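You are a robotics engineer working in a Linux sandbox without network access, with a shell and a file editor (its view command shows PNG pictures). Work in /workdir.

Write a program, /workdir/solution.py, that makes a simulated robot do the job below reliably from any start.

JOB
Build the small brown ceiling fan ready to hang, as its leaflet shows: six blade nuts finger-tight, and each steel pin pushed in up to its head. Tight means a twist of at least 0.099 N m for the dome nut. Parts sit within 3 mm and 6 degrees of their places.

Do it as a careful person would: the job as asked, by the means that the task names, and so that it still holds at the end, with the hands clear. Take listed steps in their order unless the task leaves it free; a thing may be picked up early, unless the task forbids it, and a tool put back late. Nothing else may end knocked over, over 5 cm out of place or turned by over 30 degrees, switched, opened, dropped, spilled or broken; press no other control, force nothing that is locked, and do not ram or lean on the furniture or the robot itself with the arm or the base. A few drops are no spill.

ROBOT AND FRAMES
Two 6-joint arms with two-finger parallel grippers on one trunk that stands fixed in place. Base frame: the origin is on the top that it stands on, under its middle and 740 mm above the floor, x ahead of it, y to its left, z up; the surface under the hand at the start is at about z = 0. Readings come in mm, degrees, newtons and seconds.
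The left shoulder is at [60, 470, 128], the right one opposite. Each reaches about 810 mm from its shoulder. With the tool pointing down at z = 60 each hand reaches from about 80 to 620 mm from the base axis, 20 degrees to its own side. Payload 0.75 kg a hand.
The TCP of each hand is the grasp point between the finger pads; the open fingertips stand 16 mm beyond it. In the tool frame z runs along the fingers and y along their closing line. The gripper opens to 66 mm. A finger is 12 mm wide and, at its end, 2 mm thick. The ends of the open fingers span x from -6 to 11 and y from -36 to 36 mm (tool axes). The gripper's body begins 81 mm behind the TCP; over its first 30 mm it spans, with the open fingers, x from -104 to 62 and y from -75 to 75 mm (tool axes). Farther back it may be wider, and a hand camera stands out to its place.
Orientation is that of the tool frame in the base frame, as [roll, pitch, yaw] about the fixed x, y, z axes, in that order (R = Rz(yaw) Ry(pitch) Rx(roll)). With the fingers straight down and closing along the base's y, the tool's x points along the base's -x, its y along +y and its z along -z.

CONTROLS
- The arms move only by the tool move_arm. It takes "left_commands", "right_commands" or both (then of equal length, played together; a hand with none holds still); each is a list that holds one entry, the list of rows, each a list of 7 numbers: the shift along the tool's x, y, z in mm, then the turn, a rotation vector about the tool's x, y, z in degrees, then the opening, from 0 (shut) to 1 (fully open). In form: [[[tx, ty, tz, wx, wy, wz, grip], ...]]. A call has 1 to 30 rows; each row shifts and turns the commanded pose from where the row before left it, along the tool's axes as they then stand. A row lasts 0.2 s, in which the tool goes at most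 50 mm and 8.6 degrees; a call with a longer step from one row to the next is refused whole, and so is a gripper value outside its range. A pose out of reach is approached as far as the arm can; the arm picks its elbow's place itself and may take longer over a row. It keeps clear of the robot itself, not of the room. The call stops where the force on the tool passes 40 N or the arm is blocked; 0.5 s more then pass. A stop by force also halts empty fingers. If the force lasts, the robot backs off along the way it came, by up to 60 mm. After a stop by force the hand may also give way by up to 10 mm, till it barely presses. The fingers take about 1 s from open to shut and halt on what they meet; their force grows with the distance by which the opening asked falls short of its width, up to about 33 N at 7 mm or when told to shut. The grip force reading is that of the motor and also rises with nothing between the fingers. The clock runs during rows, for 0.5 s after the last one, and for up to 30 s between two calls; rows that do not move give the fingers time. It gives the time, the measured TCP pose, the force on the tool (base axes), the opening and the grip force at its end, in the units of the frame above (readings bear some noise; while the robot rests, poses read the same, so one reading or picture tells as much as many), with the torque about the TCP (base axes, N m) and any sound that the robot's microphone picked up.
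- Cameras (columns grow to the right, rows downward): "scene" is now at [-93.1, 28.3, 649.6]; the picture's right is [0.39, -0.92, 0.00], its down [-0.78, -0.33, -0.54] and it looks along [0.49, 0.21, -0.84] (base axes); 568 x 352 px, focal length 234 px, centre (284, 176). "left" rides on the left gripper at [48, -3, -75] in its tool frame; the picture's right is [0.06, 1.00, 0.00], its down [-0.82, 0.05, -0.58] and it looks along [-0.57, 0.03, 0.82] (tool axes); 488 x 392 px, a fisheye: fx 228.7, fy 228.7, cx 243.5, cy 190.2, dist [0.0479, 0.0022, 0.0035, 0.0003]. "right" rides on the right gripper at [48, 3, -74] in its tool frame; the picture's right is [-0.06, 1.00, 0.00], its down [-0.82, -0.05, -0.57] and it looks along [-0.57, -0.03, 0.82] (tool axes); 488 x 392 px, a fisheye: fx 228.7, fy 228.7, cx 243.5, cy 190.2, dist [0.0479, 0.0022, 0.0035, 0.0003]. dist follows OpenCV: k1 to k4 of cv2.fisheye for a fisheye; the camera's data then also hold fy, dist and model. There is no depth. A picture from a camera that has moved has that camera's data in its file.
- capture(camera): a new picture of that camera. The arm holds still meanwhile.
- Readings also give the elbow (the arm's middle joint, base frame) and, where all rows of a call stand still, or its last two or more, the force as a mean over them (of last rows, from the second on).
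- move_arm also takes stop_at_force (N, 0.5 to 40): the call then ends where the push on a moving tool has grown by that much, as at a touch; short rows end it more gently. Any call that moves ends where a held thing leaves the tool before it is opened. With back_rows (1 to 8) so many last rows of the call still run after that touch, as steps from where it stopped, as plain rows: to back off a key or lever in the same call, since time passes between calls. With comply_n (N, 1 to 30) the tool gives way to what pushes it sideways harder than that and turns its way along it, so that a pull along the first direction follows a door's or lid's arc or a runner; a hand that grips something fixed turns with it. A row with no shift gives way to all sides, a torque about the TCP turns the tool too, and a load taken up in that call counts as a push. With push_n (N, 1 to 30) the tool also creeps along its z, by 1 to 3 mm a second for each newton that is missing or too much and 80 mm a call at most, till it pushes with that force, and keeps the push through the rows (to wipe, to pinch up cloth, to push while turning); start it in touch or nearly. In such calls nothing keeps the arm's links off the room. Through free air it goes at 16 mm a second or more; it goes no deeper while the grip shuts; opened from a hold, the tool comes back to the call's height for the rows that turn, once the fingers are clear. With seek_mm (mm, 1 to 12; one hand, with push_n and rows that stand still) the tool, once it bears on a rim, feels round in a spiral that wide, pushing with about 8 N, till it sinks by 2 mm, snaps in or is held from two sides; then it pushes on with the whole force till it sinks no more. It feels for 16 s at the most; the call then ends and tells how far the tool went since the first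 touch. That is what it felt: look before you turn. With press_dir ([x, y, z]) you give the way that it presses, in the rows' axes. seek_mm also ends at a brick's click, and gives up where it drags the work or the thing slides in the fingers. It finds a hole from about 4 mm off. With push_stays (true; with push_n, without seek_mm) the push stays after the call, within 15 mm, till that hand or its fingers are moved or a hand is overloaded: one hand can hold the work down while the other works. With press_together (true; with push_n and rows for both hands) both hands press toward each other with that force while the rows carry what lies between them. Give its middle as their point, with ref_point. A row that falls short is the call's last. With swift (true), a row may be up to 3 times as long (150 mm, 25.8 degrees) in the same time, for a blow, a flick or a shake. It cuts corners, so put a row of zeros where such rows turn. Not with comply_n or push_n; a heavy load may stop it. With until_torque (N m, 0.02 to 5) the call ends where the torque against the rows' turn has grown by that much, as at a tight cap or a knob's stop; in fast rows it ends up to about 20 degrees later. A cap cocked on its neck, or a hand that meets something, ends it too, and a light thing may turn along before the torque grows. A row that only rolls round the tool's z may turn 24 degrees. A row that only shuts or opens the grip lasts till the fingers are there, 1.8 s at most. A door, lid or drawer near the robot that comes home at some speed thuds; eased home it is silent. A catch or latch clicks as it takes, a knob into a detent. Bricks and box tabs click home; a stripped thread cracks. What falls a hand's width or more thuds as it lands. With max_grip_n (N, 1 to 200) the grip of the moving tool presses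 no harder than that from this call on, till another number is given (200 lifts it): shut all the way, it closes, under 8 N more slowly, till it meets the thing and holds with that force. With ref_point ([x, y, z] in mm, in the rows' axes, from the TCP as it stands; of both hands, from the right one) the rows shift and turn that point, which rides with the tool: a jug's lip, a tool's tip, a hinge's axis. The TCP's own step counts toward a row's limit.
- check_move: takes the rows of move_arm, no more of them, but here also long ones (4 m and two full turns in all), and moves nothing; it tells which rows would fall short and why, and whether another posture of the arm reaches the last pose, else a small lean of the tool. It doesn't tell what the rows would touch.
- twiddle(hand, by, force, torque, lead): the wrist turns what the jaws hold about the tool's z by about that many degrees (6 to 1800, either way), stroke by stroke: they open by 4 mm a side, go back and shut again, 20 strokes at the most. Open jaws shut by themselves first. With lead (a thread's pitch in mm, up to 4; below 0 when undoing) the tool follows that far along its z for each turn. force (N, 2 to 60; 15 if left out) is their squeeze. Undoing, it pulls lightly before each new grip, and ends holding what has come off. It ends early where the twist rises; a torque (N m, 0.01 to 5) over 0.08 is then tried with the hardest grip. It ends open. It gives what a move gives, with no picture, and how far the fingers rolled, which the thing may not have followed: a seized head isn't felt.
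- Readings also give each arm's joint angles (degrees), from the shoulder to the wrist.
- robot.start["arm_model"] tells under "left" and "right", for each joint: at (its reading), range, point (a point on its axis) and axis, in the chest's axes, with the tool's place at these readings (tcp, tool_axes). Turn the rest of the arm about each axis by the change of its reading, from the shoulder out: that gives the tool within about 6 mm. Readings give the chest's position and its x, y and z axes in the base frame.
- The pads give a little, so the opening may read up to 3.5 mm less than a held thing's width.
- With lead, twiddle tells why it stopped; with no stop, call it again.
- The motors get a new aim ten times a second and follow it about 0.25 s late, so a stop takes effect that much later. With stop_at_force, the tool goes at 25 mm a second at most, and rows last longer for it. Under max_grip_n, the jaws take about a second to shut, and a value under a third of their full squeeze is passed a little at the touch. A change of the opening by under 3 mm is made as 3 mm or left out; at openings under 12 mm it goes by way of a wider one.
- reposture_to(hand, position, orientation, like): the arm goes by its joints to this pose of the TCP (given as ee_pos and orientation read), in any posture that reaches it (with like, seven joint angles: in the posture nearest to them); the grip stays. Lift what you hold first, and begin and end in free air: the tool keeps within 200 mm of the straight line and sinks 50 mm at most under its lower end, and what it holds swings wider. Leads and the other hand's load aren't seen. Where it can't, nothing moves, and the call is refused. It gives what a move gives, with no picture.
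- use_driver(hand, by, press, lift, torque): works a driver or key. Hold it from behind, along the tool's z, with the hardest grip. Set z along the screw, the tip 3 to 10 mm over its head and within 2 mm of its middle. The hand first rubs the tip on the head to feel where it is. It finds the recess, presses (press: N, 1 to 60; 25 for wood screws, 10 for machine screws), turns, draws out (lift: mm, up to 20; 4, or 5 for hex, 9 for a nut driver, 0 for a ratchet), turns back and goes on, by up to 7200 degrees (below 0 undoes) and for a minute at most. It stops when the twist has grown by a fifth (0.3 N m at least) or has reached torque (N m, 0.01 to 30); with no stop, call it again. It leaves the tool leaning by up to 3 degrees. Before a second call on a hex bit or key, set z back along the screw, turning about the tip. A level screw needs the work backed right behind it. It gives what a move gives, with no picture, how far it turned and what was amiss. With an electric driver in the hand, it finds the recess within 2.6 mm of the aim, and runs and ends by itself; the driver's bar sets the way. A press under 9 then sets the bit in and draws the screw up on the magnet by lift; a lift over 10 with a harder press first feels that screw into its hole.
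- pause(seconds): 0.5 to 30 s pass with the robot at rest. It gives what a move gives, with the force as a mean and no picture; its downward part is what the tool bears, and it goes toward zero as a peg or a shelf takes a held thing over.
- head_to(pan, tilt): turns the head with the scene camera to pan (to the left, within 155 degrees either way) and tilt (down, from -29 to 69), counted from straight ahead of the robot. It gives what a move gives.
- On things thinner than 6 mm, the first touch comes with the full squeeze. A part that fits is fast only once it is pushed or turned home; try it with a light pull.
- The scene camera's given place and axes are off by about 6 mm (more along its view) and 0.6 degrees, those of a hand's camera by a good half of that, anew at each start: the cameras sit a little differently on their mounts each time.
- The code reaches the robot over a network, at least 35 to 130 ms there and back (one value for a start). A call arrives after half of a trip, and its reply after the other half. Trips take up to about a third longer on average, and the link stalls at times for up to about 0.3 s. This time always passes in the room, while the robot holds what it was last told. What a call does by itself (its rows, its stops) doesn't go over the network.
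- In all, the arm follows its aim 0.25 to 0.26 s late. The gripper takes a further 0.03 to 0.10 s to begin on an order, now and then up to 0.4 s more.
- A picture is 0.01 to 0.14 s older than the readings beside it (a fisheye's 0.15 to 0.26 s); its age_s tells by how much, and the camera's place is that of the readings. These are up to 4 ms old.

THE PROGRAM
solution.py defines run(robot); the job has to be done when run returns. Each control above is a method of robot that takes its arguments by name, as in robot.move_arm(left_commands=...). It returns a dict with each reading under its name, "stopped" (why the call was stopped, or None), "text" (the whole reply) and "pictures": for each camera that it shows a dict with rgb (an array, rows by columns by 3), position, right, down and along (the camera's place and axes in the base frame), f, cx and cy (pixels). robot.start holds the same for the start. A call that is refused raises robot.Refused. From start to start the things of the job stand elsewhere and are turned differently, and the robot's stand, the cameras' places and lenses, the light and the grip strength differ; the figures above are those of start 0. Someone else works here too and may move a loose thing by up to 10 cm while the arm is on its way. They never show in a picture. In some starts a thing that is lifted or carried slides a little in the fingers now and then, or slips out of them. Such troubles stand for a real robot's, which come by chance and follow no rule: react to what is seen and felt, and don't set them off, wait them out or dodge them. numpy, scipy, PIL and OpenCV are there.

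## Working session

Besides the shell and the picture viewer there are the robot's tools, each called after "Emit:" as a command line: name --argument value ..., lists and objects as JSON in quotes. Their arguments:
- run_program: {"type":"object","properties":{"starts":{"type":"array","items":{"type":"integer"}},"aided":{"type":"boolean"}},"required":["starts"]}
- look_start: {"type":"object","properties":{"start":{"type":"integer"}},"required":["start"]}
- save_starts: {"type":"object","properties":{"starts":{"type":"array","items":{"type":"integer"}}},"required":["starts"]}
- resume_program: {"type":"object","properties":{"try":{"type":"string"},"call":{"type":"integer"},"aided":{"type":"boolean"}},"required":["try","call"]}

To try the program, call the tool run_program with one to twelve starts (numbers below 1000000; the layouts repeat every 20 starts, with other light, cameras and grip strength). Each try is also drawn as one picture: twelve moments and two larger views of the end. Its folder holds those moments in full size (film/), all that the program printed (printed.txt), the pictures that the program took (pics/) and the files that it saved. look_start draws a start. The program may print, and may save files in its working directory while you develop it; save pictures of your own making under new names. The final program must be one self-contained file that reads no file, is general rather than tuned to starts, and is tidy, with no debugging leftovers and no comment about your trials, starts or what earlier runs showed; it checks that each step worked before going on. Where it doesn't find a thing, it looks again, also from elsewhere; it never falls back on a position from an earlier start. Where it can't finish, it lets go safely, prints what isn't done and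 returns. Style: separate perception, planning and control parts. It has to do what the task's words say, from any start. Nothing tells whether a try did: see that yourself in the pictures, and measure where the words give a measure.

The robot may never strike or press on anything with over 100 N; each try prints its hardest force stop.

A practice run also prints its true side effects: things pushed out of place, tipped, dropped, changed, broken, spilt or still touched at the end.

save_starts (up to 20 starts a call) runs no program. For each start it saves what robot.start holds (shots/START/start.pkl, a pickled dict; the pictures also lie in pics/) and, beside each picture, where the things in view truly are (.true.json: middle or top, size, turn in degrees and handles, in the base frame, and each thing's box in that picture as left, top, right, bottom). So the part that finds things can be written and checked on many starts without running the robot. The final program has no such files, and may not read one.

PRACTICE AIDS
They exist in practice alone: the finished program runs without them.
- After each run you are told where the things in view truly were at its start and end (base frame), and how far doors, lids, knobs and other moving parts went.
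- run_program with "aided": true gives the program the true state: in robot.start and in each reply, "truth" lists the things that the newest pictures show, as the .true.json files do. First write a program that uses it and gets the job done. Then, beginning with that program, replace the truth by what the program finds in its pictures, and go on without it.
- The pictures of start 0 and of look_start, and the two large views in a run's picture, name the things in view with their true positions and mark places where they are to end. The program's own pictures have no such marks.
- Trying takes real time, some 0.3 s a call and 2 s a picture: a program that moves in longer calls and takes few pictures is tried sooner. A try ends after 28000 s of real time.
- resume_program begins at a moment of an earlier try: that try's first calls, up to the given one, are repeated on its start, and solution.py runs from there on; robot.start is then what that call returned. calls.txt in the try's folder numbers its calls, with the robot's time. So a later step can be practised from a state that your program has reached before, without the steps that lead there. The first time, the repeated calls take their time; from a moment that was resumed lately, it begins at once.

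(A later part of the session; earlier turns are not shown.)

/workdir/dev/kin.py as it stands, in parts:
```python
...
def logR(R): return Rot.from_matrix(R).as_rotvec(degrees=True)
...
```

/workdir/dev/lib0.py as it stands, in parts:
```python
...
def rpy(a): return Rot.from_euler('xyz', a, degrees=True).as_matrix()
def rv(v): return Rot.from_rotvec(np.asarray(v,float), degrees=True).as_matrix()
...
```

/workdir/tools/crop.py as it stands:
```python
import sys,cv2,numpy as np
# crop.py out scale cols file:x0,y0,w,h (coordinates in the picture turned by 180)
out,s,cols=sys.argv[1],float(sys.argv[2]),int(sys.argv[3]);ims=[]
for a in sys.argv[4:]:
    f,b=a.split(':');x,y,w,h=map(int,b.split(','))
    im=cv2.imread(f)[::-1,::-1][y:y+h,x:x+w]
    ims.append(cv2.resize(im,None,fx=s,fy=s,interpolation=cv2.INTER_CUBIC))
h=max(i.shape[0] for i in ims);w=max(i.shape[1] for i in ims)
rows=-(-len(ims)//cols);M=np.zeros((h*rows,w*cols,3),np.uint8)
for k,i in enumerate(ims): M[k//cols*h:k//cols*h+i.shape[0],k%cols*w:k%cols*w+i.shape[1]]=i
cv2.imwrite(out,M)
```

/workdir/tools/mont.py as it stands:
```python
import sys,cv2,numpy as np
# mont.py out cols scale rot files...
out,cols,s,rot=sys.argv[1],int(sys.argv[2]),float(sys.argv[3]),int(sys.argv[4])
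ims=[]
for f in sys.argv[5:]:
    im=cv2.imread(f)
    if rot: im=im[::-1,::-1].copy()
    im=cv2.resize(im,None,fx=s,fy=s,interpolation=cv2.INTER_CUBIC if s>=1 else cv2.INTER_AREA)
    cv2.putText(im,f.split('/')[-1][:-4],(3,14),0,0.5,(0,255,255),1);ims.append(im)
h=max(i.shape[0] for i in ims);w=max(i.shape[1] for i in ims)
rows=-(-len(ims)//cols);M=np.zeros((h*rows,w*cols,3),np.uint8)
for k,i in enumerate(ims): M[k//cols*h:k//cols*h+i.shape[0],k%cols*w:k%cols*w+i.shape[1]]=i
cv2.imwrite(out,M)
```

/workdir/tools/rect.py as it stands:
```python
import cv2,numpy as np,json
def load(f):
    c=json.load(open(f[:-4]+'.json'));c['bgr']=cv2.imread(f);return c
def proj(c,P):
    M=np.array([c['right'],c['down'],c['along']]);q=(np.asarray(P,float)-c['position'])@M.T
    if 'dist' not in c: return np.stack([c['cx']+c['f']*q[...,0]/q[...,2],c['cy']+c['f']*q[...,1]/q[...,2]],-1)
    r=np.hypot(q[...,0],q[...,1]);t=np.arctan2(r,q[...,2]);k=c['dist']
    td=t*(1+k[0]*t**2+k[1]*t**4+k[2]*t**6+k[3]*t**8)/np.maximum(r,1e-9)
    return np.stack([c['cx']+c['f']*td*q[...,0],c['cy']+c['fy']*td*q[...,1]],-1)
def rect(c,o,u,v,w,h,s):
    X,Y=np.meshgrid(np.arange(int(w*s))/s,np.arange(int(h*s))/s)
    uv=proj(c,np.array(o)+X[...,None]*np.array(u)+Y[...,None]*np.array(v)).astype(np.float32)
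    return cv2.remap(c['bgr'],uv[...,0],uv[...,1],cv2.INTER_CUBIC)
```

View /workdir/view/a.png

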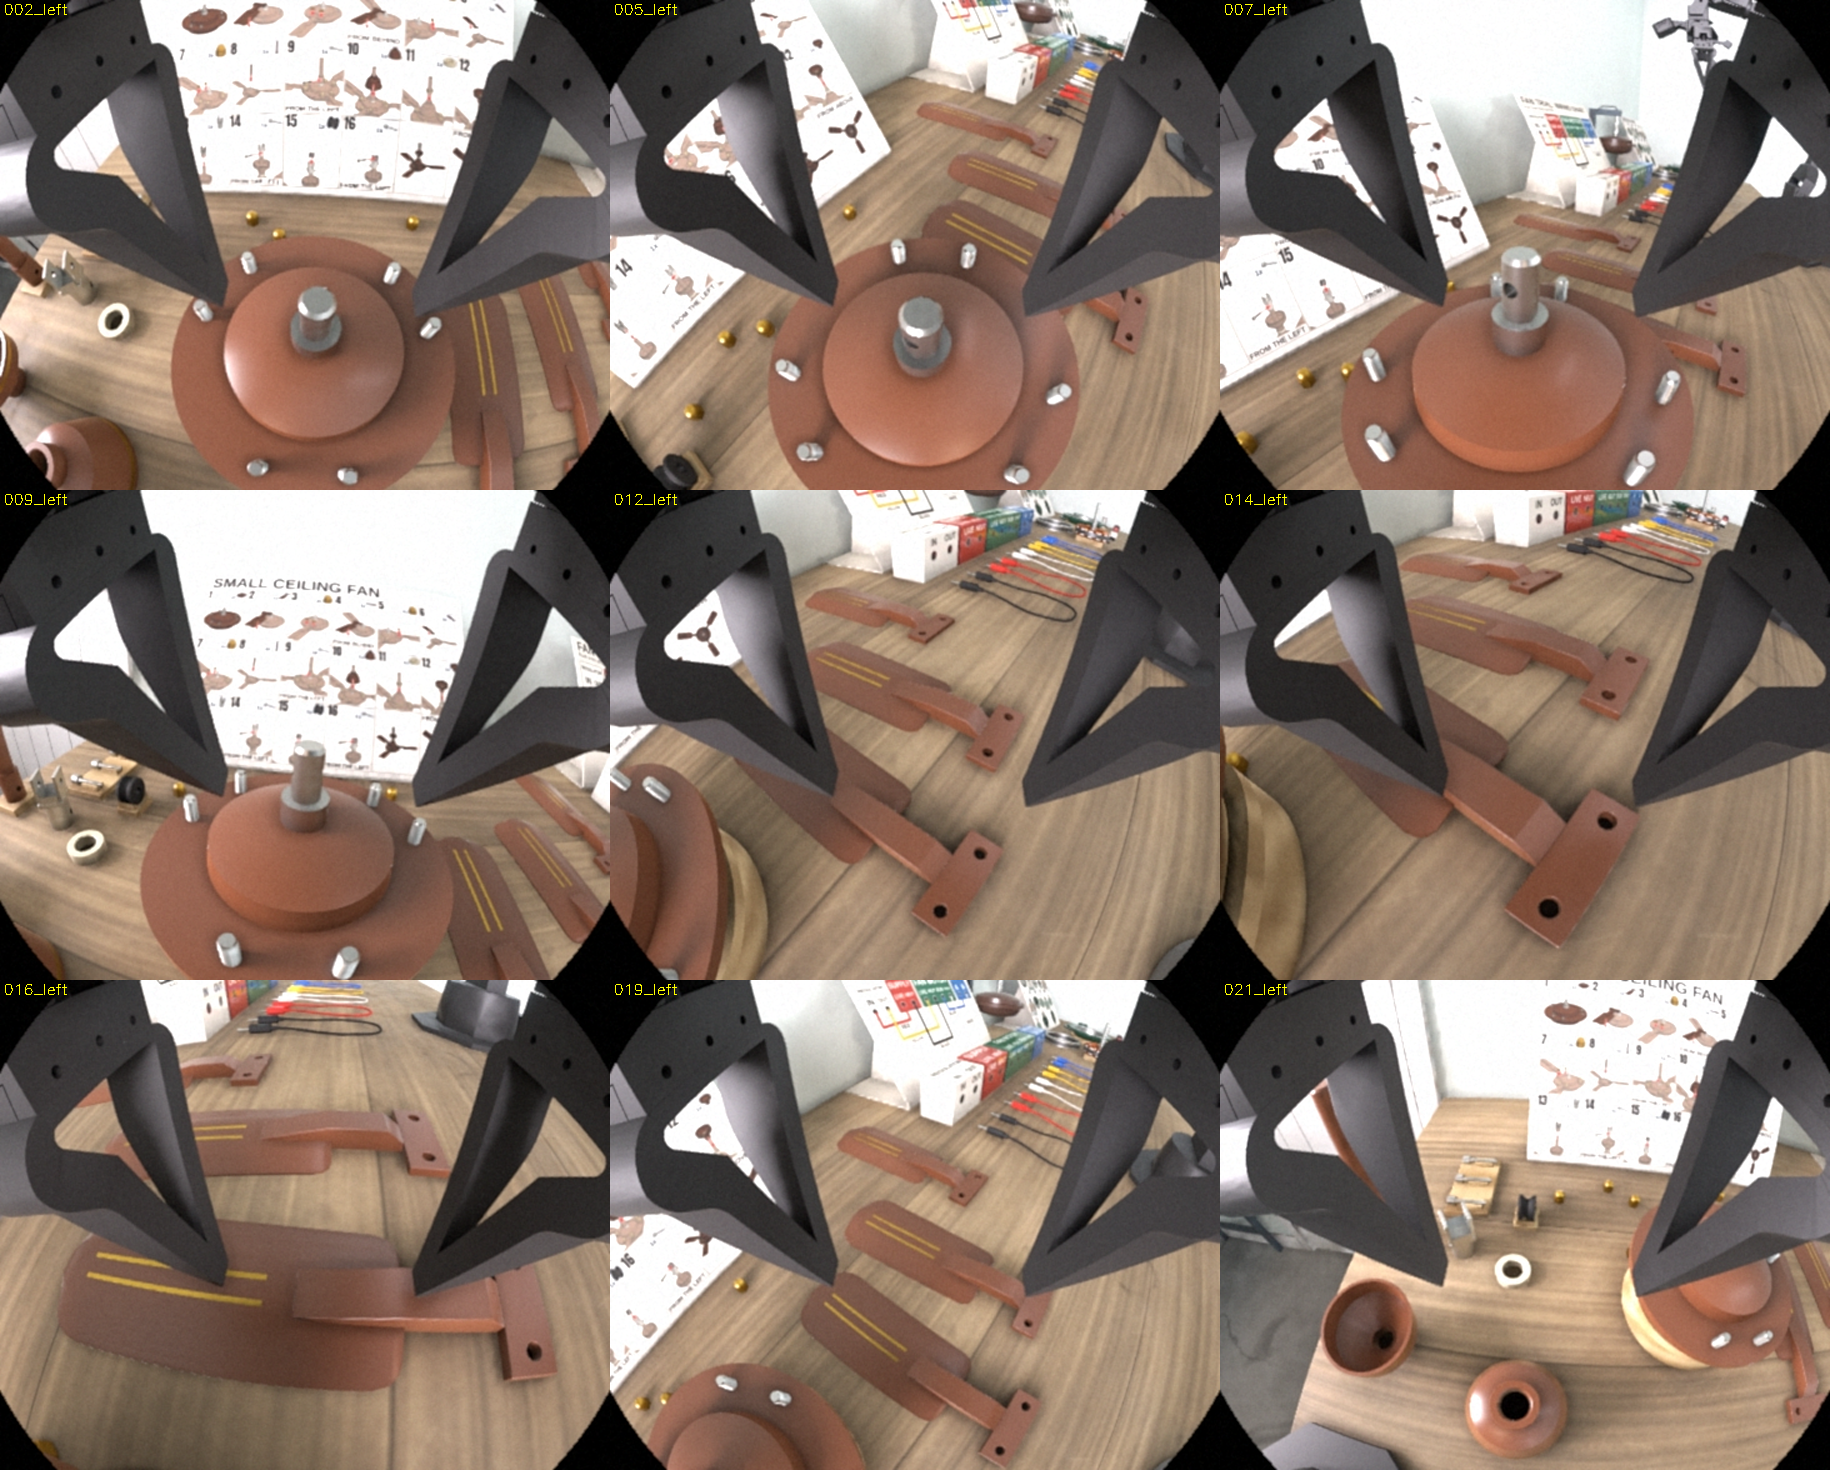

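```bash
cd /workdir; ls runs/005_start0/pics/*left.png | tail -2; P=runs/005_start0/pics; l=$(ls $P/*left.png | tail -1); python3 tools/crop.py view/c.png 4 3 $P/007_left.png:190,180,110,130 $P/035_left.png:20,240,140,130 $P/037_left.png:160,220,130,130 $P/041_left.png:80,250,130,130 $P/026_left.png:190,100,140,130 $l:180,200,130,130; ls -l --time-style=full-iso runs/007_start*/log.pkl runs/007_start0/solution.py
```

```text
runs/005_start0/pics/048_left.png
runs/005_start0/pics/051_left.png
-rw-r--r-- 1 agent agent 39542504 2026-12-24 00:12:45.262757084 +0000 runs/007_start0/log.pkl
-rw-r--r-- 1 agent agent     2820 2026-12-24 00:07:29.470666761 +0000 runs/007_start0/solution.py
-rw-r--r-- 1 agent agent 39542399 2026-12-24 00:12:44.362757046 +0000 runs/007_start2/log.pkl
-rw-r--r-- 1 agent agent 39542370 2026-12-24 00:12:53.610757436 +0000 runs/007_start3/log.pkl
```

View /workdir/view/c.png

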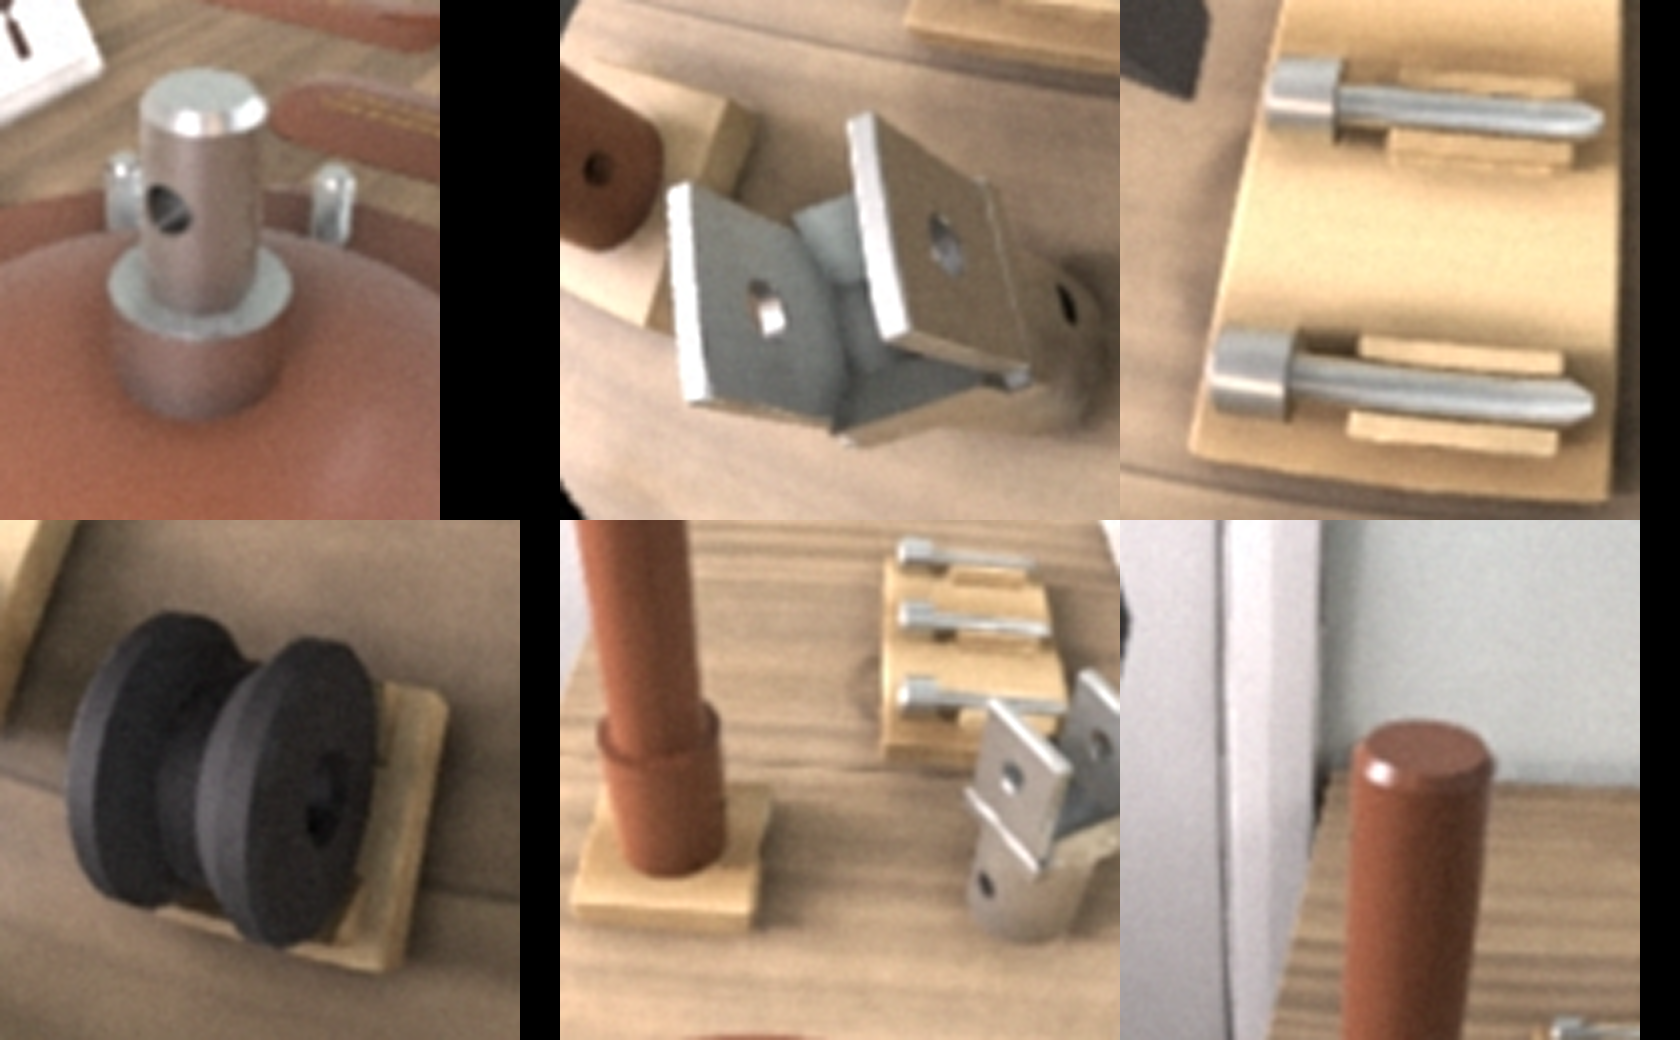

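```bash
cd /workdir
cat > dev/ba.py <<'E'
import sys,pickle,cv2,numpy as np
sys.path.insert(0,'/workdir/dev');sys.path.insert(0,'/workdir/tools')
from kin import *
from scipy.optimize import least_squares
from scipy.sparse import lil_matrix
def views(f,side='left'):
    d=pickle.load(open(f,'rb'));L=d[1] if isinstance(d,tuple) else d;V=[];last=None
    for r in L:
        if 't' in r: last=r
        if side in r.get('pictures',{}) and 't' not in r:
            c=dict(r['pictures'][side]);c['R']=Rot.from_matrix(np.array([c['right'],c['down'],c['along']]).T).as_matrix();c['p']=np.array(c['position']);c['read']=last;c['truth']=r.get('truth');V.append(c)
    return V
def pq(c,q):
    r=np.hypot(q[...,0],q[...,1]);t=np.arctan2(r,q[...,2]);k=c['dist']
    td=t*(1+k[0]*t**2+k[1]*t**4+k[2]*t**6+k[3]*t**8)/np.maximum(r,1e-9)
    return np.stack([c['cx']+c['f']*td*q[...,0],c['cy']+c['fy']*td*q[...,1]],-1)
def proj(c,P): return pq(c,(np.asarray(P,float)-c['p'])@c['R'])
def ray(c,uv):
    uv=np.asarray(uv,float);x=(uv[...,0]-c['cx'])/c['f'];y=(uv[...,1]-c['cy'])/c['fy'];td=np.hypot(x,y)+1e-12;t=td.copy();k=c['dist']
    for _ in range(8): t=td/(1+k[0]*t**2+k[1]*t**4+k[2]*t**6+k[3]*t**8)
    return np.stack([np.sin(t)*x/td,np.sin(t)*y/td,np.cos(t)],-1)@c['R'].T
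def tri(V,obs):
    A=np.zeros((3,3));b=np.zeros(3)
    for i,uv in obs:
        d=ray(V[i],uv);M=np.eye(3)-np.outer(d,d);A+=M;b+=M@V[i]['p']
    return np.linalg.solve(A+1e-9*np.eye(3),b)
E
cat > dev/ba1.py <<'E'
from ba import *
np.set_printoptions(precision=2,suppress=True,linewidth=200)
V=views(f'/workdir/runs/007_start{sys.argv[1]}/log.pkl')[:60]
if sys.argv[1]=='0': V+=views('/workdir/runs/005_start0/log.pkl')
mx=np.max([v['rgb'].max(2) for v in V],0);sd=np.std([v['rgb'].mean(2) for v in V],0)
mask=cv2.erode((np.percentile([v['rgb'].max(2) for v in V],30,axis=0)>95).astype(np.uint8),np.ones((9,9)))
cv2.imwrite('/workdir/view/mask.png',mask*255)
sift=cv2.SIFT_create(contrastThreshold=0.012,edgeThreshold=14)
planes=[(np.array([130,-330,0.]),np.array([1,0,0.]),np.array([0,1,0.]),470,860),(np.array([550,360,0.])+np.array([.42,0,.907])*320,np.array([0,-1,0.]),-np.array([.42,0,.907]),440,320)]
F=[]
for c in V:
    out=[]
    for o,u,v,w,h in planes:
        s=1.2;X,Y=np.meshgrid(np.arange(int(w*s))/s,np.arange(int(h*s))/s);P=o+X[...,None]*u+Y[...,None]*v
        uv=proj(c,P).astype(np.float32);g=cv2.remap(cv2.cvtColor(c['rgb'],cv2.COLOR_RGB2GRAY),uv[...,0],uv[...,1],cv2.INTER_CUBIC)
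        m=cv2.remap(mask,uv[...,0],uv[...,1],cv2.INTER_NEAREST)
        k,d=sift.detectAndCompute(g,m)
        if not k: out.append(None);continue
        xy=np.array([a.pt for a in k])/s;P=o+xy[:,:1]*u+xy[:,1:]*v;out.append((xy,proj(c,P),d,np.array([a.size/s for a in k])))
    F.append(out)
par={}
def find(a):
    while par.setdefault(a,a)!=a: a=par[a]
    return a
bf=cv2.BFMatcher()
for i in range(len(V)):
    for j in range(i):
        for k in range(2):
            a,b=F[i][k],F[j][k]
            if a is None or b is None or len(a[0])<8 or len(b[0])<8: continue
            m=[x for x,y in bf.knnMatch(a[2],b[2],k=2) if x.distance<0.72*y.distance and np.linalg.norm(a[0][x.queryIdx]-b[0][x.trainIdx])<60 and a[3][x.queryIdx]<14]
            if len(m)<8: continue
            H,inl=cv2.findHomography(a[0][[x.queryIdx for x in m]],b[0][[x.trainIdx for x in m]],cv2.RANSAC,1.2)
            if H is None or inl.sum()<8: continue
            for x,o in zip(m,inl):
                if o: par[find((i,k,x.queryIdx))]=find((j,k,x.trainIdx))
T={}
for a in list(par): T.setdefault(find(a),[]).append(a)
tr=[(t[0][1],[(i,F[i][k][1][n]) for i,k,n in t]) for t in T.values() if len(t)>=3 and len(set(x[0] for x in t))==len(t)]
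print(len(tr),[sum(k==q for k,_ in tr) for q in (0,1)]);print(np.bincount([i for _,o in tr for i,_ in o]))
pickle.dump((V,tr,mask),open(f'/workdir/dev/tracks{sys.argv[1]}.pkl','wb'))
E
cd dev; time python3 ba1.py 0
```

```text
3829 [1963, 1866]
[278 453 430 285 422 585 573 635 430 479 214 394 699 462 445 454 305 432 470 500 345 543 413 541 378 529 465 414 484 351 344 300 341 539 473 494 392 370 212 578 493 545 290 600 646 460 507 641 545
 126 481 684 471 129  81 362 697 693 542 235 658 333 256 626  93  64  50 242 569 413 145 270 257 270 257  53 205 124 337 531 129 169]
real	1m26.128s
user	1m59.540s
sys	0m4.227s
```

```bash
cd /workdir/dev; (python3 ba1.py 2 >/dev/null; python3 ba1.py 3 > /dev/null) & cat > ba2.py <<'E'
from ba import *
np.set_printoptions(precision=2,suppress=True,linewidth=200)
V,tr,mask=pickle.load(open(f'/workdir/dev/tracks{sys.argv[1]}.pkl','rb'))
for v in V: v['p0']=v['p'].copy();v['R0']=v['R'].copy()
ci=np.array([i for _,o in tr for i,_ in o]);pi=np.array([n for n,(_,o) in enumerate(tr) for _ in o]);uv=np.array([u for _,o in tr for _,u in o]);kind=np.array([k for k,_ in tr])
X=np.array([tri(V,o) for _,o in tr]);c=V[0];nc=len(V);npt=len(X)
for n,(k,o) in enumerate(tr):
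    d=ray(V[o[0][0]],o[0][1]);p=V[o[0][0]]['p'];N=np.array([0,0,1.]) if k==0 else np.array([.907,0,-.42]);X[n]=p+d*((np.array([550,0,0])-p)@N)/(d@N)
Rs=np.array([v['R'] for v in V]);ps=np.array([v['p'] for v in V])
for it in range(30):
    q=np.einsum('ni,nij->nj',X[pi]-ps[ci],Rs[ci]);r=pq(c,q)-uv
    Jq=np.stack([(pq(c,q+e*1e-3)-pq(c,q))/1e-3 for e in np.eye(3)],-1);JX=np.einsum('nak,nik->nai',Jq,Rs[ci])
    D=X[pi]-ps[ci];Jr=np.cross(JX,D[:,None,:])*np.pi/180
    Jc=np.concatenate([-JX,Jr],-1);s=max(0.3,8*0.75**it);w=1/(1+(r**2).sum(1)/s**2)/0.3**2
    H=np.zeros((nc,6,6));np.add.at(H,ci,np.einsum('n,nai,naj->nij',w,Jc,Jc));g=np.zeros((nc,6));np.add.at(g,ci,np.einsum('n,nai,na->ni',w,Jc,r))
    for i,v in enumerate(V):
        W=np.r_[[1/20**2]*3,[1/10**2]*3];H[i]+=np.diag(W);g[i]+=W*np.r_[ps[i]-v['p0'],logR(Rs[i]@v['R0'].T)]
    Hp=np.zeros((npt,3,3))+1e-3*np.eye(3);np.add.at(Hp,pi,np.einsum('n,nai,naj->nij',w,JX,JX));gp=np.zeros((npt,3));np.add.at(gp,pi,np.einsum('n,nai,na->ni',w,JX,r))
    wz=(kind==0)/(1+X[:,2]**2/(s*1.5)**2)**2/.3**2;Hp[:,2,2]+=wz;gp[:,2]+=wz*X[:,2]
    B=np.zeros((nc,6,npt,3));B[ci,:,pi,:]=np.einsum('n,nai,naj->nij',w,Jc,JX)
    Hi=np.linalg.inv(Hp);BH=np.einsum('capi,pij->capj',B,Hi).reshape(nc*6,-1);B=B.reshape(nc*6,-1)
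    S=-BH@B.T
    for i in range(nc): S[6*i:6*i+6,6*i:6*i+6]+=H[i]
    dc=-np.linalg.solve(S,g.ravel()-BH@gp.ravel());dX=-np.einsum('pij,pj->pi',Hi,gp+(B.T@dc).reshape(-1,3));dc=dc.reshape(-1,6)
    X+=dX;ps+=dc[:,:3];Rs=rv(dc[:,3:])@Rs
print('median px',np.median(np.hypot(*r.T)))
for i,v in enumerate(V): v['p']=ps[i];v['R']=Rs[i]
# anchor on nuts
nuts={tuple(t['centre']) for v in V for t in v['truth'] if t['name']=='dome nut'};A=[];Bq=[]
for n in nuts:
    obs=[]
    for i,v in enumerate(V):
        u=proj(v,n);hsv=cv2.cvtColor(v['rgb'],cv2.COLOR_RGB2HSV);m=((hsv[...,0]>14)&(hsv[...,0]<32)&(hsv[...,1]>150)&(hsv[...,2]>50)).astype(np.uint8)
        k,lab,st,ce=cv2.connectedComponentsWithStats(cv2.morphologyEx(m,cv2.MORPH_CLOSE,np.ones((3,3))));rad=7.5*229/np.linalg.norm(v['p']-n)
        for j in range(1,k):
            if np.linalg.norm(ce[j]-u)<2.5*rad and 0.6<st[j,4]/(np.pi*rad**2)<1.3: obs.append((i,ce[j]))
    if len(obs)<6: continue
    for _ in range(3):
        P=tri(V,obs);e=np.array([np.linalg.norm(proj(V[i],P)-u) for i,u in obs]);obs=[o for o,x in zip(obs,e) if x<=max(1,np.percentile(e,75))]
    print(n,P,len(obs));A.append(P[0]+1j*P[1]);Bq.append(n[0]+1j*n[1])
A=np.array(A);Bq=np.array(Bq);a,b=np.linalg.lstsq(np.c_[A,np.ones(len(A))],Bq,rcond=None)[0];print('scale',abs(a),'rot',np.angle(a,deg=True),abs(a*A+b-Bq))
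for v in V:
    z=a*(v['p'][0]+1j*v['p'][1])+b;v['p']=np.array([z.real,z.imag,v['p'][2]*abs(a)]);v['R']=rv([0,0,np.angle(a,deg=True)])@v['R']
for v in V[:14]: print(v['p']-v['p0'],logR(v['R']@v['R0'].T),logR(v['R0'].T@v['R']),v['read']['left_joint angles'])
pickle.dump(V,open(f'/workdir/dev/V{sys.argv[1]}.pkl','wb'))
E
time python3 ba2.py 0; wait; python3 ba2.py 2 | head -14;python3 ba2.py 3 | head -14
```

```text
median px 0.22542852282613052
(468.0, 296.0, 8.0) [447.12 294.84   3.77] 11
scale 1.033913431183083 rot -1.0889581587129977 [0.]
[ 6.69 11.04 -6.72] [-2.14  0.09 -2.4 ] [-1.08 -2.38 -1.88] [102.7, -26.0, 0.0, 137.1, -56.2, 71.8, 91.5]
[  6.49   6.9  -10.06] [-2.   -1.43 -1.21] [-2.64 -0.68 -0.23] [73.4, -15.3, 0.0, 109.3, -27.6, 73.1, 29.4]
[ 5.96  3.88 -9.95] [-1.63 -1.59 -0.75] [-2.32  0.17  0.58] [61.7, -11.2, 0.0, 107.1, -14.6, 67.4, -0.3]
[  5.56  -4.13 -12.63] [ 0.79 -1.08  0.73] [0.19 1.42 0.52] [19.3, 4.1, 0.0, 86.7, 25.9, 93.3, -53.8]
[ 6.6  -0.18 -8.11] [0.73 0.23 0.42] [ 0.72  0.45 -0.2 ] [13.1, -11.9, 0.0, 116.2, 54.3, 69.9, -91.8]
[ -2.85   9.95 -16.56] [ 0.16 -1.78  0.11] [-1.7  -0.43 -0.31] [43.8, 11.4, 0.0, 72.8, 10.8, 100.9, 64.0]
[  4.9    5.23 -13.6 ] [ 0.09 -1.64  0.16] [-1.46  0.51  0.59] [37.8, -0.4, 0.0, 96.0, 12.4, 79.9, 8.8]
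[ 1.01 11.4  -6.76] [-2.34 -0.82 -1.66] [-0.44 -2.53 -1.51] [68.1, -7.1, 0.0, 115.2, -33.6, 54.2, 85.0]
[ 0.97 15.06 -7.81] [-2.13 -0.15 -2.14] [ 0.37 -2.42 -1.77] [88.9, -7.1, 0.0, 120.7, -52.1, 65.7, 114.6]
[ 1.72 12.61 -7.69] [-2.17 -1.   -2.07] [-1.19 -2.34 -1.76] [79.7, -4.0, 0.0, 114.8, -47.5, 71.1, 90.7]
[ -0.07  -3.45 -12.42] [ 0.52 -1.51  0.54] [0.36 1.45 0.79] [31.0, 14.5, 0.0, 77.1, 23.3, 92.8, -60.2]
[ 1.9  15.63 -8.43] [-2.17 -0.4  -2.02] [ 0.44 -2.37 -1.78] [92.3, -7.8, 0.0, 121.6, -47.8, 73.1, 121.9]
[ -0.47   8.85 -14.97] [ 0.32 -1.48  0.18] [-1.52 -0.05  0.12] [39.6, 7.4, 0.0, 87.7, 15.9, 83.1, 45.5]
[ 3.7   1.35 -8.77] [-1.67 -1.51 -0.83] [-2.12  0.61  0.93] [59.4, -6.6, 0.0, 106.7, -14.8, 62.0, -18.3]
median px 0.20287656878707505
(389.0, 240.0, 8.0) [382.64 237.08   4.47] 15
(436.0, 219.0, 8.0) [427.26 216.09   3.99] 18
(479.0, 292.0, 8.0) [470.   284.63   4.47] 39
(513.0, 35.0, 8.0) [494.34  38.65   4.46] 33
(490.0, 226.0, 8.0) [479.03 220.9    3.76] 31
(460.0, 149.0, 8.0) [447.81 148.27   4.4 ] 12
scale 1.0494525213726735 rot 1.841648793567604 [0.45 0.3  0.49 0.45 0.42 0.35]
[ 2.12 -1.85  1.46] [-1.74  2.46  1.77] [ 1.67  1.53 -2.67] [102.9, -25.8, 0.0, 136.9, -56.7, 71.8, 92.2]
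[ 2.78 -2.47 -1.57] [-2.08  0.71  2.08] [-0.25  0.97 -2.86] [73.3, -15.7, 0.0, 109.5, -27.5, 72.8, 29.1]
[ 1.94 -3.66 -2.04] [-1.96  0.48  2.34] [-0.88  1.24 -2.69] [61.7, -11.7, 0.0, 107.4, -14.4, 67.2, -0.5]
[-0.58 -4.89 -2.98] [-0.43 -0.07  2.82] [-1.33  2.   -1.54] [19.4, 4.5, 0.0, 86.5, 26.0, 93.1, -54.3]
[ 0.11 -5.68  1.9 ] [-0.72  0.97  2.9 ] [-0.84  2.81 -1.14] [13.0, -11.6, 0.0, 116.1, 54.8, 70.2, -92.4]
[ 0.05  2.31 -3.23] [-0.62  0.48  2.39] [ 0.68  0.58 -2.35] [43.8, 11.0, 0.0, 73.1, 10.9, 100.5, 63.9]
median px 0.19931733605515842
(388.0, 365.0, 8.0) [374.16 360.19   2.17] 21
(501.0, 261.0, 8.0) [485.01 263.22  -0.11] 12
(499.0, 325.0, 8.0) [483.26 325.16  -1.28] 10
(451.0, 140.0, 8.0) [438.37 147.1    0.71] 8
scale 1.0436610897264122 rot -0.9812152219990015 [1.27 0.16 1.49 0.84]
[0.32 1.17 1.03] [ 0.73  1.98 -0.57] [ 2.02 -0.8  -0.14] [102.8, -25.8, 0.0, 136.9, -56.3, 71.8, 91.7]
[3.01 0.81 1.64] [-0.16  1.29 -1.02] [ 0.53 -1.54 -0.25] [73.0, -15.3, 0.0, 109.2, -27.4, 73.0, 28.9]
[3.8  1.26 0.72] [-0.51  1.03 -0.86] [-0.13 -1.38 -0.38] [61.9, -11.2, 0.0, 107.0, -14.6, 67.8, 0.1]
[ 4.3   0.79 -2.98] [-1.07 -0.19 -0.41] [-0.88 -0.67  0.34] [19.6, 4.2, 0.0, 86.5, 26.0, 93.1, -53.5]
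[ 4.43  1.43 -2.51] [-0.52 -0.68  0.34] [-0.58  0.34  0.63] [13.2, -11.5, 0.0, 115.8, 54.3, 70.2, -92.0]
[3.86 1.56 1.03] [-1.46  1.16 -1.02] [ 1.61 -1.25  0.58] [43.9, 11.5, 0.0, 72.5, 11.0, 101.1, 63.9]
[ 3.41  0.44 -0.17] [-1.02  0.67 -0.7 ] [ 0.35 -1.34 -0.2 ] [38.0, -0.1, 0.0, 95.4, 12.3, 80.4, 9.1]
[0.47 1.15 1.14] [-0.26  1.78 -0.86] [ 1.92 -0.54 -0.01] [67.9, -7.1, 0.0, 115.0, -33.6, 54.4, 85.0]
real	0m16.960s
user	0m16.693s
sys	0m0.564s
```

```bash
cd /workdir/dev; cat > kfit.py <<'E'
from ba import *
np.set_printoptions(precision=2,suppress=True,linewidth=200,floatmode='fixed',sign=' ')
def frames(K,q):
    R=np.eye(3);t=np.zeros(3);A=[];P=[]
    for i in range(6):
        A.append(R@K.ax[i]);P.append(R@K.pt[i]+t)
        Ri=rv(K.ax[i]*(q[i]-K.at[i]));t=t+R@(K.pt[i]-Ri@K.pt[i]);R=R@Ri
    return np.array(A),np.array(P),R@K.tcp+t,R@K.R
def grav(K,q):
    A,P,p,R=frames(K,q)
    pts=[((P[1]+P[2])/2,1.2,2),((P[2]+P[3])/2,1.0,3),(P[4],0.45,4),(p+R@np.array([-5,0,-120]),0.9,6)]
    return np.array([sum(np.cross((c-P[j])/1000,[0,0,-9.81*m])@A[j] for c,m,n in pts if n>j) for j in range(6)])
for s in '023':
    V=pickle.load(open(f'V{s}.pkl','rb'))[:60];st=pickle.load(open(f'/workdir/shots/{s}/start.pkl','rb'));K=Kin(st,'left')
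    Q=np.array([K.ik(np.array(v['read']['left_ee_pos']),rpy(v['read']['left_orientation']),np.array(v['read']['left_joint angles'])[[0,1,3,4,5,6]]) for v in V])
    G=np.array([grav(K,q) for q in Q]);S=np.sign(np.diff(Q,axis=0,prepend=Q[:1]))
    Rc=Rot.from_matrix([rpy(v['read']['left_orientation']).T@v['R0'] for v in V]).mean().as_matrix();tc=np.array([rpy(v['read']['left_orientation']).T@(v['p0']-v['read']['left_ee_pos']) for v in V]);print(s,'mount',tc.mean(0),tc.std(0));tc=tc.mean(0)
    def res(x,mode):
        out=[]
        for v,q,g,sg in zip(V,Q,G,S):
            dq=x[:6].copy()
            if 'g' in mode: dq+=x[16:22]*g
            if 'h' in mode: dq+=x[22:28]*sg
            if 'b' in mode: dq+=x[28:34]*np.tanh(g/0.05)
            if 'e' in mode: dq+=x[34:40]*np.sin(np.radians(q))+x[40:46]*np.cos(np.radians(q))
            p,R=K.fk(q+dq);pc=p+R@(tc+x[6:9]);Rr=R@Rc@rv(x[9:12])
            c=np.array([335,150,0]);pt=rv([0,0,x[12]])@(v['p']-c)*(1+x[13]/100)+c+[x[14],x[15],0];Rt=rv([0,0,x[12]])@v['R']
            out.append(np.r_[(pc-pt),logR(Rr@Rt.T)*4])
        return np.r_[np.ravel(out),x[:6]/3,x[6:9]/3,x[9:12]*2,x[12:16]*(0.01 if s=='0' else 1),x[16:]/3]
    for mode in ['','g','gh','gb','ghb','ghbe']:
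        r=least_squares(res,np.zeros(46),args=(mode,),loss='soft_l1',max_nfev=8);e=r.fun[:360].reshape(60,6);x=r.x
        print(mode.ljust(5),'res',e[:,:3].std(0),e[:,3:].std(0)/4,'dq',x[:6],'cam',x[6:12],'sim',x[12:16])
        if mode in('ghb',): print('   g',x[16:22],'h',x[22:28],'b',x[28:34])
E
time python3 kfit.py
```

```text
0 mount [ 48.66  -2.91 -73.79] [ 0.49  0.42  0.33]
      res [ 1.46  1.40  2.20] [ 0.10  0.10  0.08] dq [ 0.48 -0.52  1.02 -0.93 -1.87 -0.15] cam [-1.00  3.62  1.06 -0.26  1.67 -1.74] sim [ 1.93  3.04  3.29 -4.15]
g     res [ 0.63  0.60  0.89] [ 0.11  0.10  0.06] dq [ 0.50  0.69  1.57 -0.92 -1.76  0.57] cam [-3.51  4.33  0.48 -0.23  1.28 -1.16] sim [  1.91   3.89   9.06 -10.87]
gh    res [ 0.45  0.47  0.78] [ 0.10  0.09  0.07] dq [ 0.46  0.49  1.29 -0.92 -1.77  4.86] cam [-2.97  7.57  0.75 -0.22 -1.19  2.35] sim [ 1.94  3.66  8.22 -9.81]
gb    res [ 2.09  2.08  1.54] [ 0.22  0.16  0.08] dq [ 0.39 -0.68  0.46 -0.92 -1.93  0.18] cam [-0.39  2.68  1.13 -0.38  1.54 -1.52] sim [ 2.10  2.93  1.98 -2.67]
ghb   res [ 2.36  2.50  1.68] [ 0.30  0.19  0.13] dq [ 0.32 -0.85  0.33 -0.91 -1.93  0.47] cam [-0.17  1.98  1.11 -0.46  1.49 -1.35] sim [ 2.29  2.81  1.01 -1.60]
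   g [ 0.00  0.12  0.17  0.34 -0.07 -0.02] h [ 0.10 -0.06 -0.05  0.01 -0.01  0.07] b [-0.00 -0.85  0.33  0.06  0.05 -0.44]
ghbe  res [ 3.23  3.52  1.66] [ 0.21  0.19  0.26] dq [ 0.13 -0.28  0.09 -0.48 -1.39  0.63] cam [-0.02  0.83  0.58 -0.36  0.86 -0.97] sim [ 1.98  1.44  0.05 -0.45]
2 mount [ 48.10  -2.61 -73.99] [ 0.35  0.27  0.21]
      res [ 0.46  0.37  0.75] [ 0.14  0.13  0.08] dq [-0.17 -0.29  0.13  1.09 -0.91  3.82] cam [-4.02  4.02  4.83  0.16 -0.60  1.61] sim [-0.18 -0.09  1.29 -1.72]
g     res [ 0.42  0.42  0.71] [ 0.10  0.10  0.10] dq [-0.18 -0.60 -0.59  1.09 -0.86  3.71] cam [-4.05  4.00  5.10  0.09 -0.56  1.52] sim [-0.18 -0.17  0.95 -1.12]
gh    res [ 0.42  0.44  0.69] [ 0.10  0.10  0.09] dq [-0.17 -0.62 -0.43  1.09 -0.86  2.08] cam [-3.86  2.81  4.08  0.09  0.38  0.19] sim [-0.19  0.18  0.87 -1.02]
gb    res [ 0.44  0.44  0.69] [ 0.11  0.10  0.10] dq [-0.17 -0.31 -0.25  1.09 -0.84  2.07] cam [-3.85  2.83  4.12  0.10  0.39  0.18] sim [-0.19  0.19  0.93 -1.08]
ghb   res [ 0.95  1.17  1.07] [ 0.13  0.11  0.12] dq [-0.23 -0.40  0.00  1.13 -0.74  0.90] cam [-1.39  0.78  0.54  0.19  1.21 -0.85] sim [ 0.06  1.50 -0.01 -0.04]
   g [-0.00  0.05  0.02 -0.04 -0.07  0.00] h [-0.00 -0.03 -0.04 -0.06 -0.03 -0.04] b [-0.00 -0.40  0.00  0.02 -0.00  0.09]
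ghbe  res [ 0.40  0.33  0.69] [ 0.09  0.09  0.08] dq [-0.02 -0.16 -0.18  1.03 -0.49  2.84] cam [-4.05  3.30  4.66  0.04 -0.05  0.81] sim [-0.17 -0.25  0.60 -0.65]
3 mount [ 48.68  -2.76 -73.76] [ 0.46  0.45  0.33]
      res [ 0.93  0.80  1.97] [ 0.24  0.17  0.13] dq [-0.75  0.17  0.11  1.40 -0.68 -1.25] cam [ 0.01  0.25 -3.43  0.45 -0.09 -0.03] sim [ 0.39  0.64 -0.20  0.14]
g     res [ 0.93  0.82  1.91] [ 0.18  0.15  0.14] dq [-0.75 -0.17 -2.04  1.41 -0.61 -1.26] cam [-0.16  0.29 -3.14  0.37 -0.09 -0.03] sim [ 0.39  0.55 -0.52  0.49]
gh    res [ 0.94  0.76  1.91] [ 0.18  0.15  0.13] dq [-0.75 -0.19 -2.05  1.41 -0.62 -1.26] cam [-0.12  0.28 -3.18  0.37 -0.09 -0.03] sim [ 0.39  0.53 -0.55  0.51]
gb    res [ 0.92  0.79  1.90] [ 0.19  0.15  0.14] dq [-0.75 -0.08 -1.06  1.41 -0.60 -1.27] cam [-0.12  0.31 -3.24  0.37 -0.09 -0.03] sim [ 0.38  0.60 -0.49  0.46]
ghb   res [ 0.92  0.74  1.90] [ 0.19  0.15  0.13] dq [-0.75 -0.09 -1.08  1.41 -0.60 -1.27] cam [-0.08  0.30 -3.27  0.37 -0.09 -0.03] sim [ 0.38  0.58 -0.51  0.48]
   g [-0.00  0.04  0.47  0.49 -0.30  0.02] h [-0.01 -0.02 -0.07 -0.07 -0.03 -0.06] b [ 0.00 -0.09 -1.08 -0.04  0.01  0.42]
ghbe  res [ 0.83  0.59  1.84] [ 0.17  0.12  0.13] dq [-0.33  0.29 -1.12  1.38  0.36 -1.25] cam [ 0.02  0.28 -4.47  0.28 -0.08 -0.03] sim [ 0.38  0.42 -0.83  0.85]
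real	1m15.379s
user	1m24.943s
sys	0m0.163s
```

```bash
cd /workdir; mkdir -p src; cat > src/a_geometry.py <<'E'
import cv2
import numpy as np
from scipy.optimize import least_squares
from scipy.spatial import ConvexHull
from scipy.spatial.transform import Rotation

# ======================================================================================
# Geometry: poses are 4 x 4 matrices, lengths are in mm and angles in degrees
# ======================================================================================

EX, EY, EZ = np.eye(3)


def unit(v):
    v = np.asarray(v, float)
    return v / np.maximum(np.linalg.norm(v, axis=-1, keepdims=True), 1e-12)


def rot(vector):
    return Rotation.from_rotvec(np.array(vector, float), degrees=True).as_matrix()


def rotvec(R):
    return Rotation.from_matrix(R).as_rotvec(degrees=True)


def pose(p=(0, 0, 0), R=None):
    T = np.eye(4)
    T[:3, 3] = p
    if R is not None:
        T[:3, :3] = R
    return T


def shift(x=0.0, y=0.0, z=0.0):
    return pose((x, y, z))


def turn(x=0.0, y=0.0, z=0.0):
    return pose(R=rot((x, y, z)))


def inv(T):
    return pose(-T[:3, :3].T @ T[:3, 3], T[:3, :3].T)


def apply(T, points):
    return np.asarray(points, float) @ T[:3, :3].T + T[:3, 3]


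def moved(T, vector):
    """T shifted along the outer frame's axes."""
    return pose(vector) @ T


def nudged(T, step):
    """T shifted and turned along its own axes by a six-vector."""
    return T @ pose(step[:3], rot(step[3:]))


def difference(A, B):
    """The six-vector that nudges A to B."""
    D = inv(A) @ B
    return np.r_[D[:3, 3], rotvec(D[:3, :3])]


def distance(A, B):
    return float(np.linalg.norm(A[:3, 3] - B[:3, 3]))


def angle_between(a, b):
    return float(np.degrees(np.arccos(np.clip(unit(a) @ unit(b), -1, 1))))


def heading(v):
    return float(np.degrees(np.arctan2(v[1], v[0])))


def wrap(angle, period=360.0):
    return (angle + period / 2) % period - period / 2


def swing(a, b):
    """The smallest rotation that takes direction a to direction b."""
    return rot(unit(np.cross(a, b)) * angle_between(a, b))


def blend(A, B, s):
    R = A[:3, :3] @ rot(s * rotvec(A[:3, :3].T @ B[:3, :3]))
    return pose((1 - s) * A[:3, 3] + s * B[:3, 3], R)


def pointing(yaw=0.0, lean=0.0):
    """Tool attitude: fingers down, then leaning forward along the heading yaw."""
    return rot(yaw * EZ) @ rot(-lean * EY) @ np.diag([-1.0, 1.0, -1.0])


class Mesh:
    """A shape as triangles (to hide things) and edges (to be sought in pictures).

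    An edge is a row of: two ends, the normals of its two faces, its kind and its paint.
    """

    SMOOTH, CREASE, MARK = 0, 1, 2

    def __init__(self, triangles=None, edges=None):
        self.triangles = np.zeros((0, 3, 3)) if triangles is None else triangles
        self.edges = np.zeros((0, 14)) if edges is None else edges

    def __add__(self, other):
        return Mesh(np.vstack([self.triangles, other.triangles]), np.vstack([self.edges, other.edges]))

    def at(self, T):
        e = self.edges
        R = T[:3, :3]
        edges = np.c_[apply(T, e[:, :3]), apply(T, e[:, 3:6]), e[:, 6:9] @ R.T, e[:, 9:12] @ R.T, e[:, 12:]]
        return Mesh(apply(T, self.triangles), edges)

    def plain(self):
        """The same shape, only hiding things."""
        return Mesh(self.triangles)

    def keep(self, test):
        """The same shape with only those edges whose middles pass the test."""
        return Mesh(self.triangles, self.edges[test((self.edges[:, :3] + self.edges[:, 3:6]) / 2)])

    @staticmethod
    def solid(points, faces, paint):
        triangles = points[faces]
        normals = unit(np.cross(triangles[:, 1] - triangles[:, 0], triangles[:, 2] - triangles[:, 0]))
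        sides = {}
        for k, face in enumerate(faces):
            for i in range(3):
                sides.setdefault(tuple(sorted((face[i], face[i - 1]))), []).append(k)
        index = np.array([[*ends, *pair] for ends, pair in sides.items() if len(pair) == 2])
        a, b, m, n = points[index[:, 0]], points[index[:, 1]], normals[index[:, 2]], normals[index[:, 3]]
        bend = (m * n).sum(1)
        edges = np.c_[a, b, m, n, bend < 0.8, np.full(len(a), paint)]
        return Mesh(triangles, edges[(bend < 0.9999) & (np.linalg.norm(a - b, axis=1) > 0.05)])


def lathe(profile, paint, sides=32):
    """A turned shape; its (radius, height) profile runs outward, up and inward again."""
    r, z = np.array(profile, float).T
    a = np.arange(sides) * 2 * np.pi / sides
    r = np.maximum(r, 0.01)[:, None] * (1 + (np.pi / sides) ** 2 / 3 * (sides > 8))
    points = np.stack([r * np.cos(a), r * np.sin(a), z[:, None] + 0 * a], -1).reshape(-1, 3)
    faces = []
    for i in range(len(z) - 1):
        upper = 0 if i == len(z) - 2 and tuple(profile[0]) == tuple(profile[-1]) else i + 1
        for j in range(sides):
            k = (j + 1) % sides
            faces += [(i * sides + j, i * sides + k, upper * sides + k),
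                      (i * sides + j, upper * sides + k, upper * sides + j)]
    return Mesh.solid(points, np.array(faces), paint)


def hull(points, paint):
    points = np.array(points, float)
    found = ConvexHull(points)
    faces = found.simplices.copy()
    t = points[faces]
    inward = (np.cross(t[:, 1] - t[:, 0], t[:, 2] - t[:, 0]) * found.equations[:, :3]).sum(1) < 0
    faces[inward] = faces[inward, ::-1]
    return Mesh.solid(points, faces, paint)


def box(xs, ys, zs, paint):
    return hull([(x, y, z) for x in xs for y in ys for z in zs], paint)


def mark(points, normals, paint):
    """The border of a hole or a stripe on a surface; it runs anticlockwise round its paint."""
    a = np.array(points, float)
    n = np.broadcast_to(np.array(normals, float), a.shape)
    b = np.roll(a, -1, 0)
    return Mesh(edges=np.c_[a, b, n, unit(np.cross(b - a, n)), np.tile([Mesh.MARK, paint], (len(a), 1))])


def hole(radius, paint, barrel=None):
    """A round hole facing +z: in a plane, or across a barrel of that radius whose axis is y."""
    a = np.arange(20) * np.pi / 10
    x, y = radius * np.cos(a), radius * np.sin(a)
    if barrel is None:
        return mark(np.c_[x, y, 0 * a], EZ, paint)
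    z = np.sqrt(barrel ** 2 - x ** 2)
    return mark(np.c_[x, y, z], np.c_[x, 0 * a, z] / barrel, paint)
E
cat > dev/colors.py <<'E'
import cv2,numpy as np
ims=[]
for s in range(20):
    im=cv2.imread(f'/workdir/shots/{s}/pics/000_left.png')[::-1,::-1][170:,100:]
    ims.append(im)
cv2.imwrite('/workdir/view/a.png',np.vstack([np.hstack(ims[i*5:i*5+5]) for i in range(4)]))
E
python3 dev/colors.py
```

```text
(no output)
```

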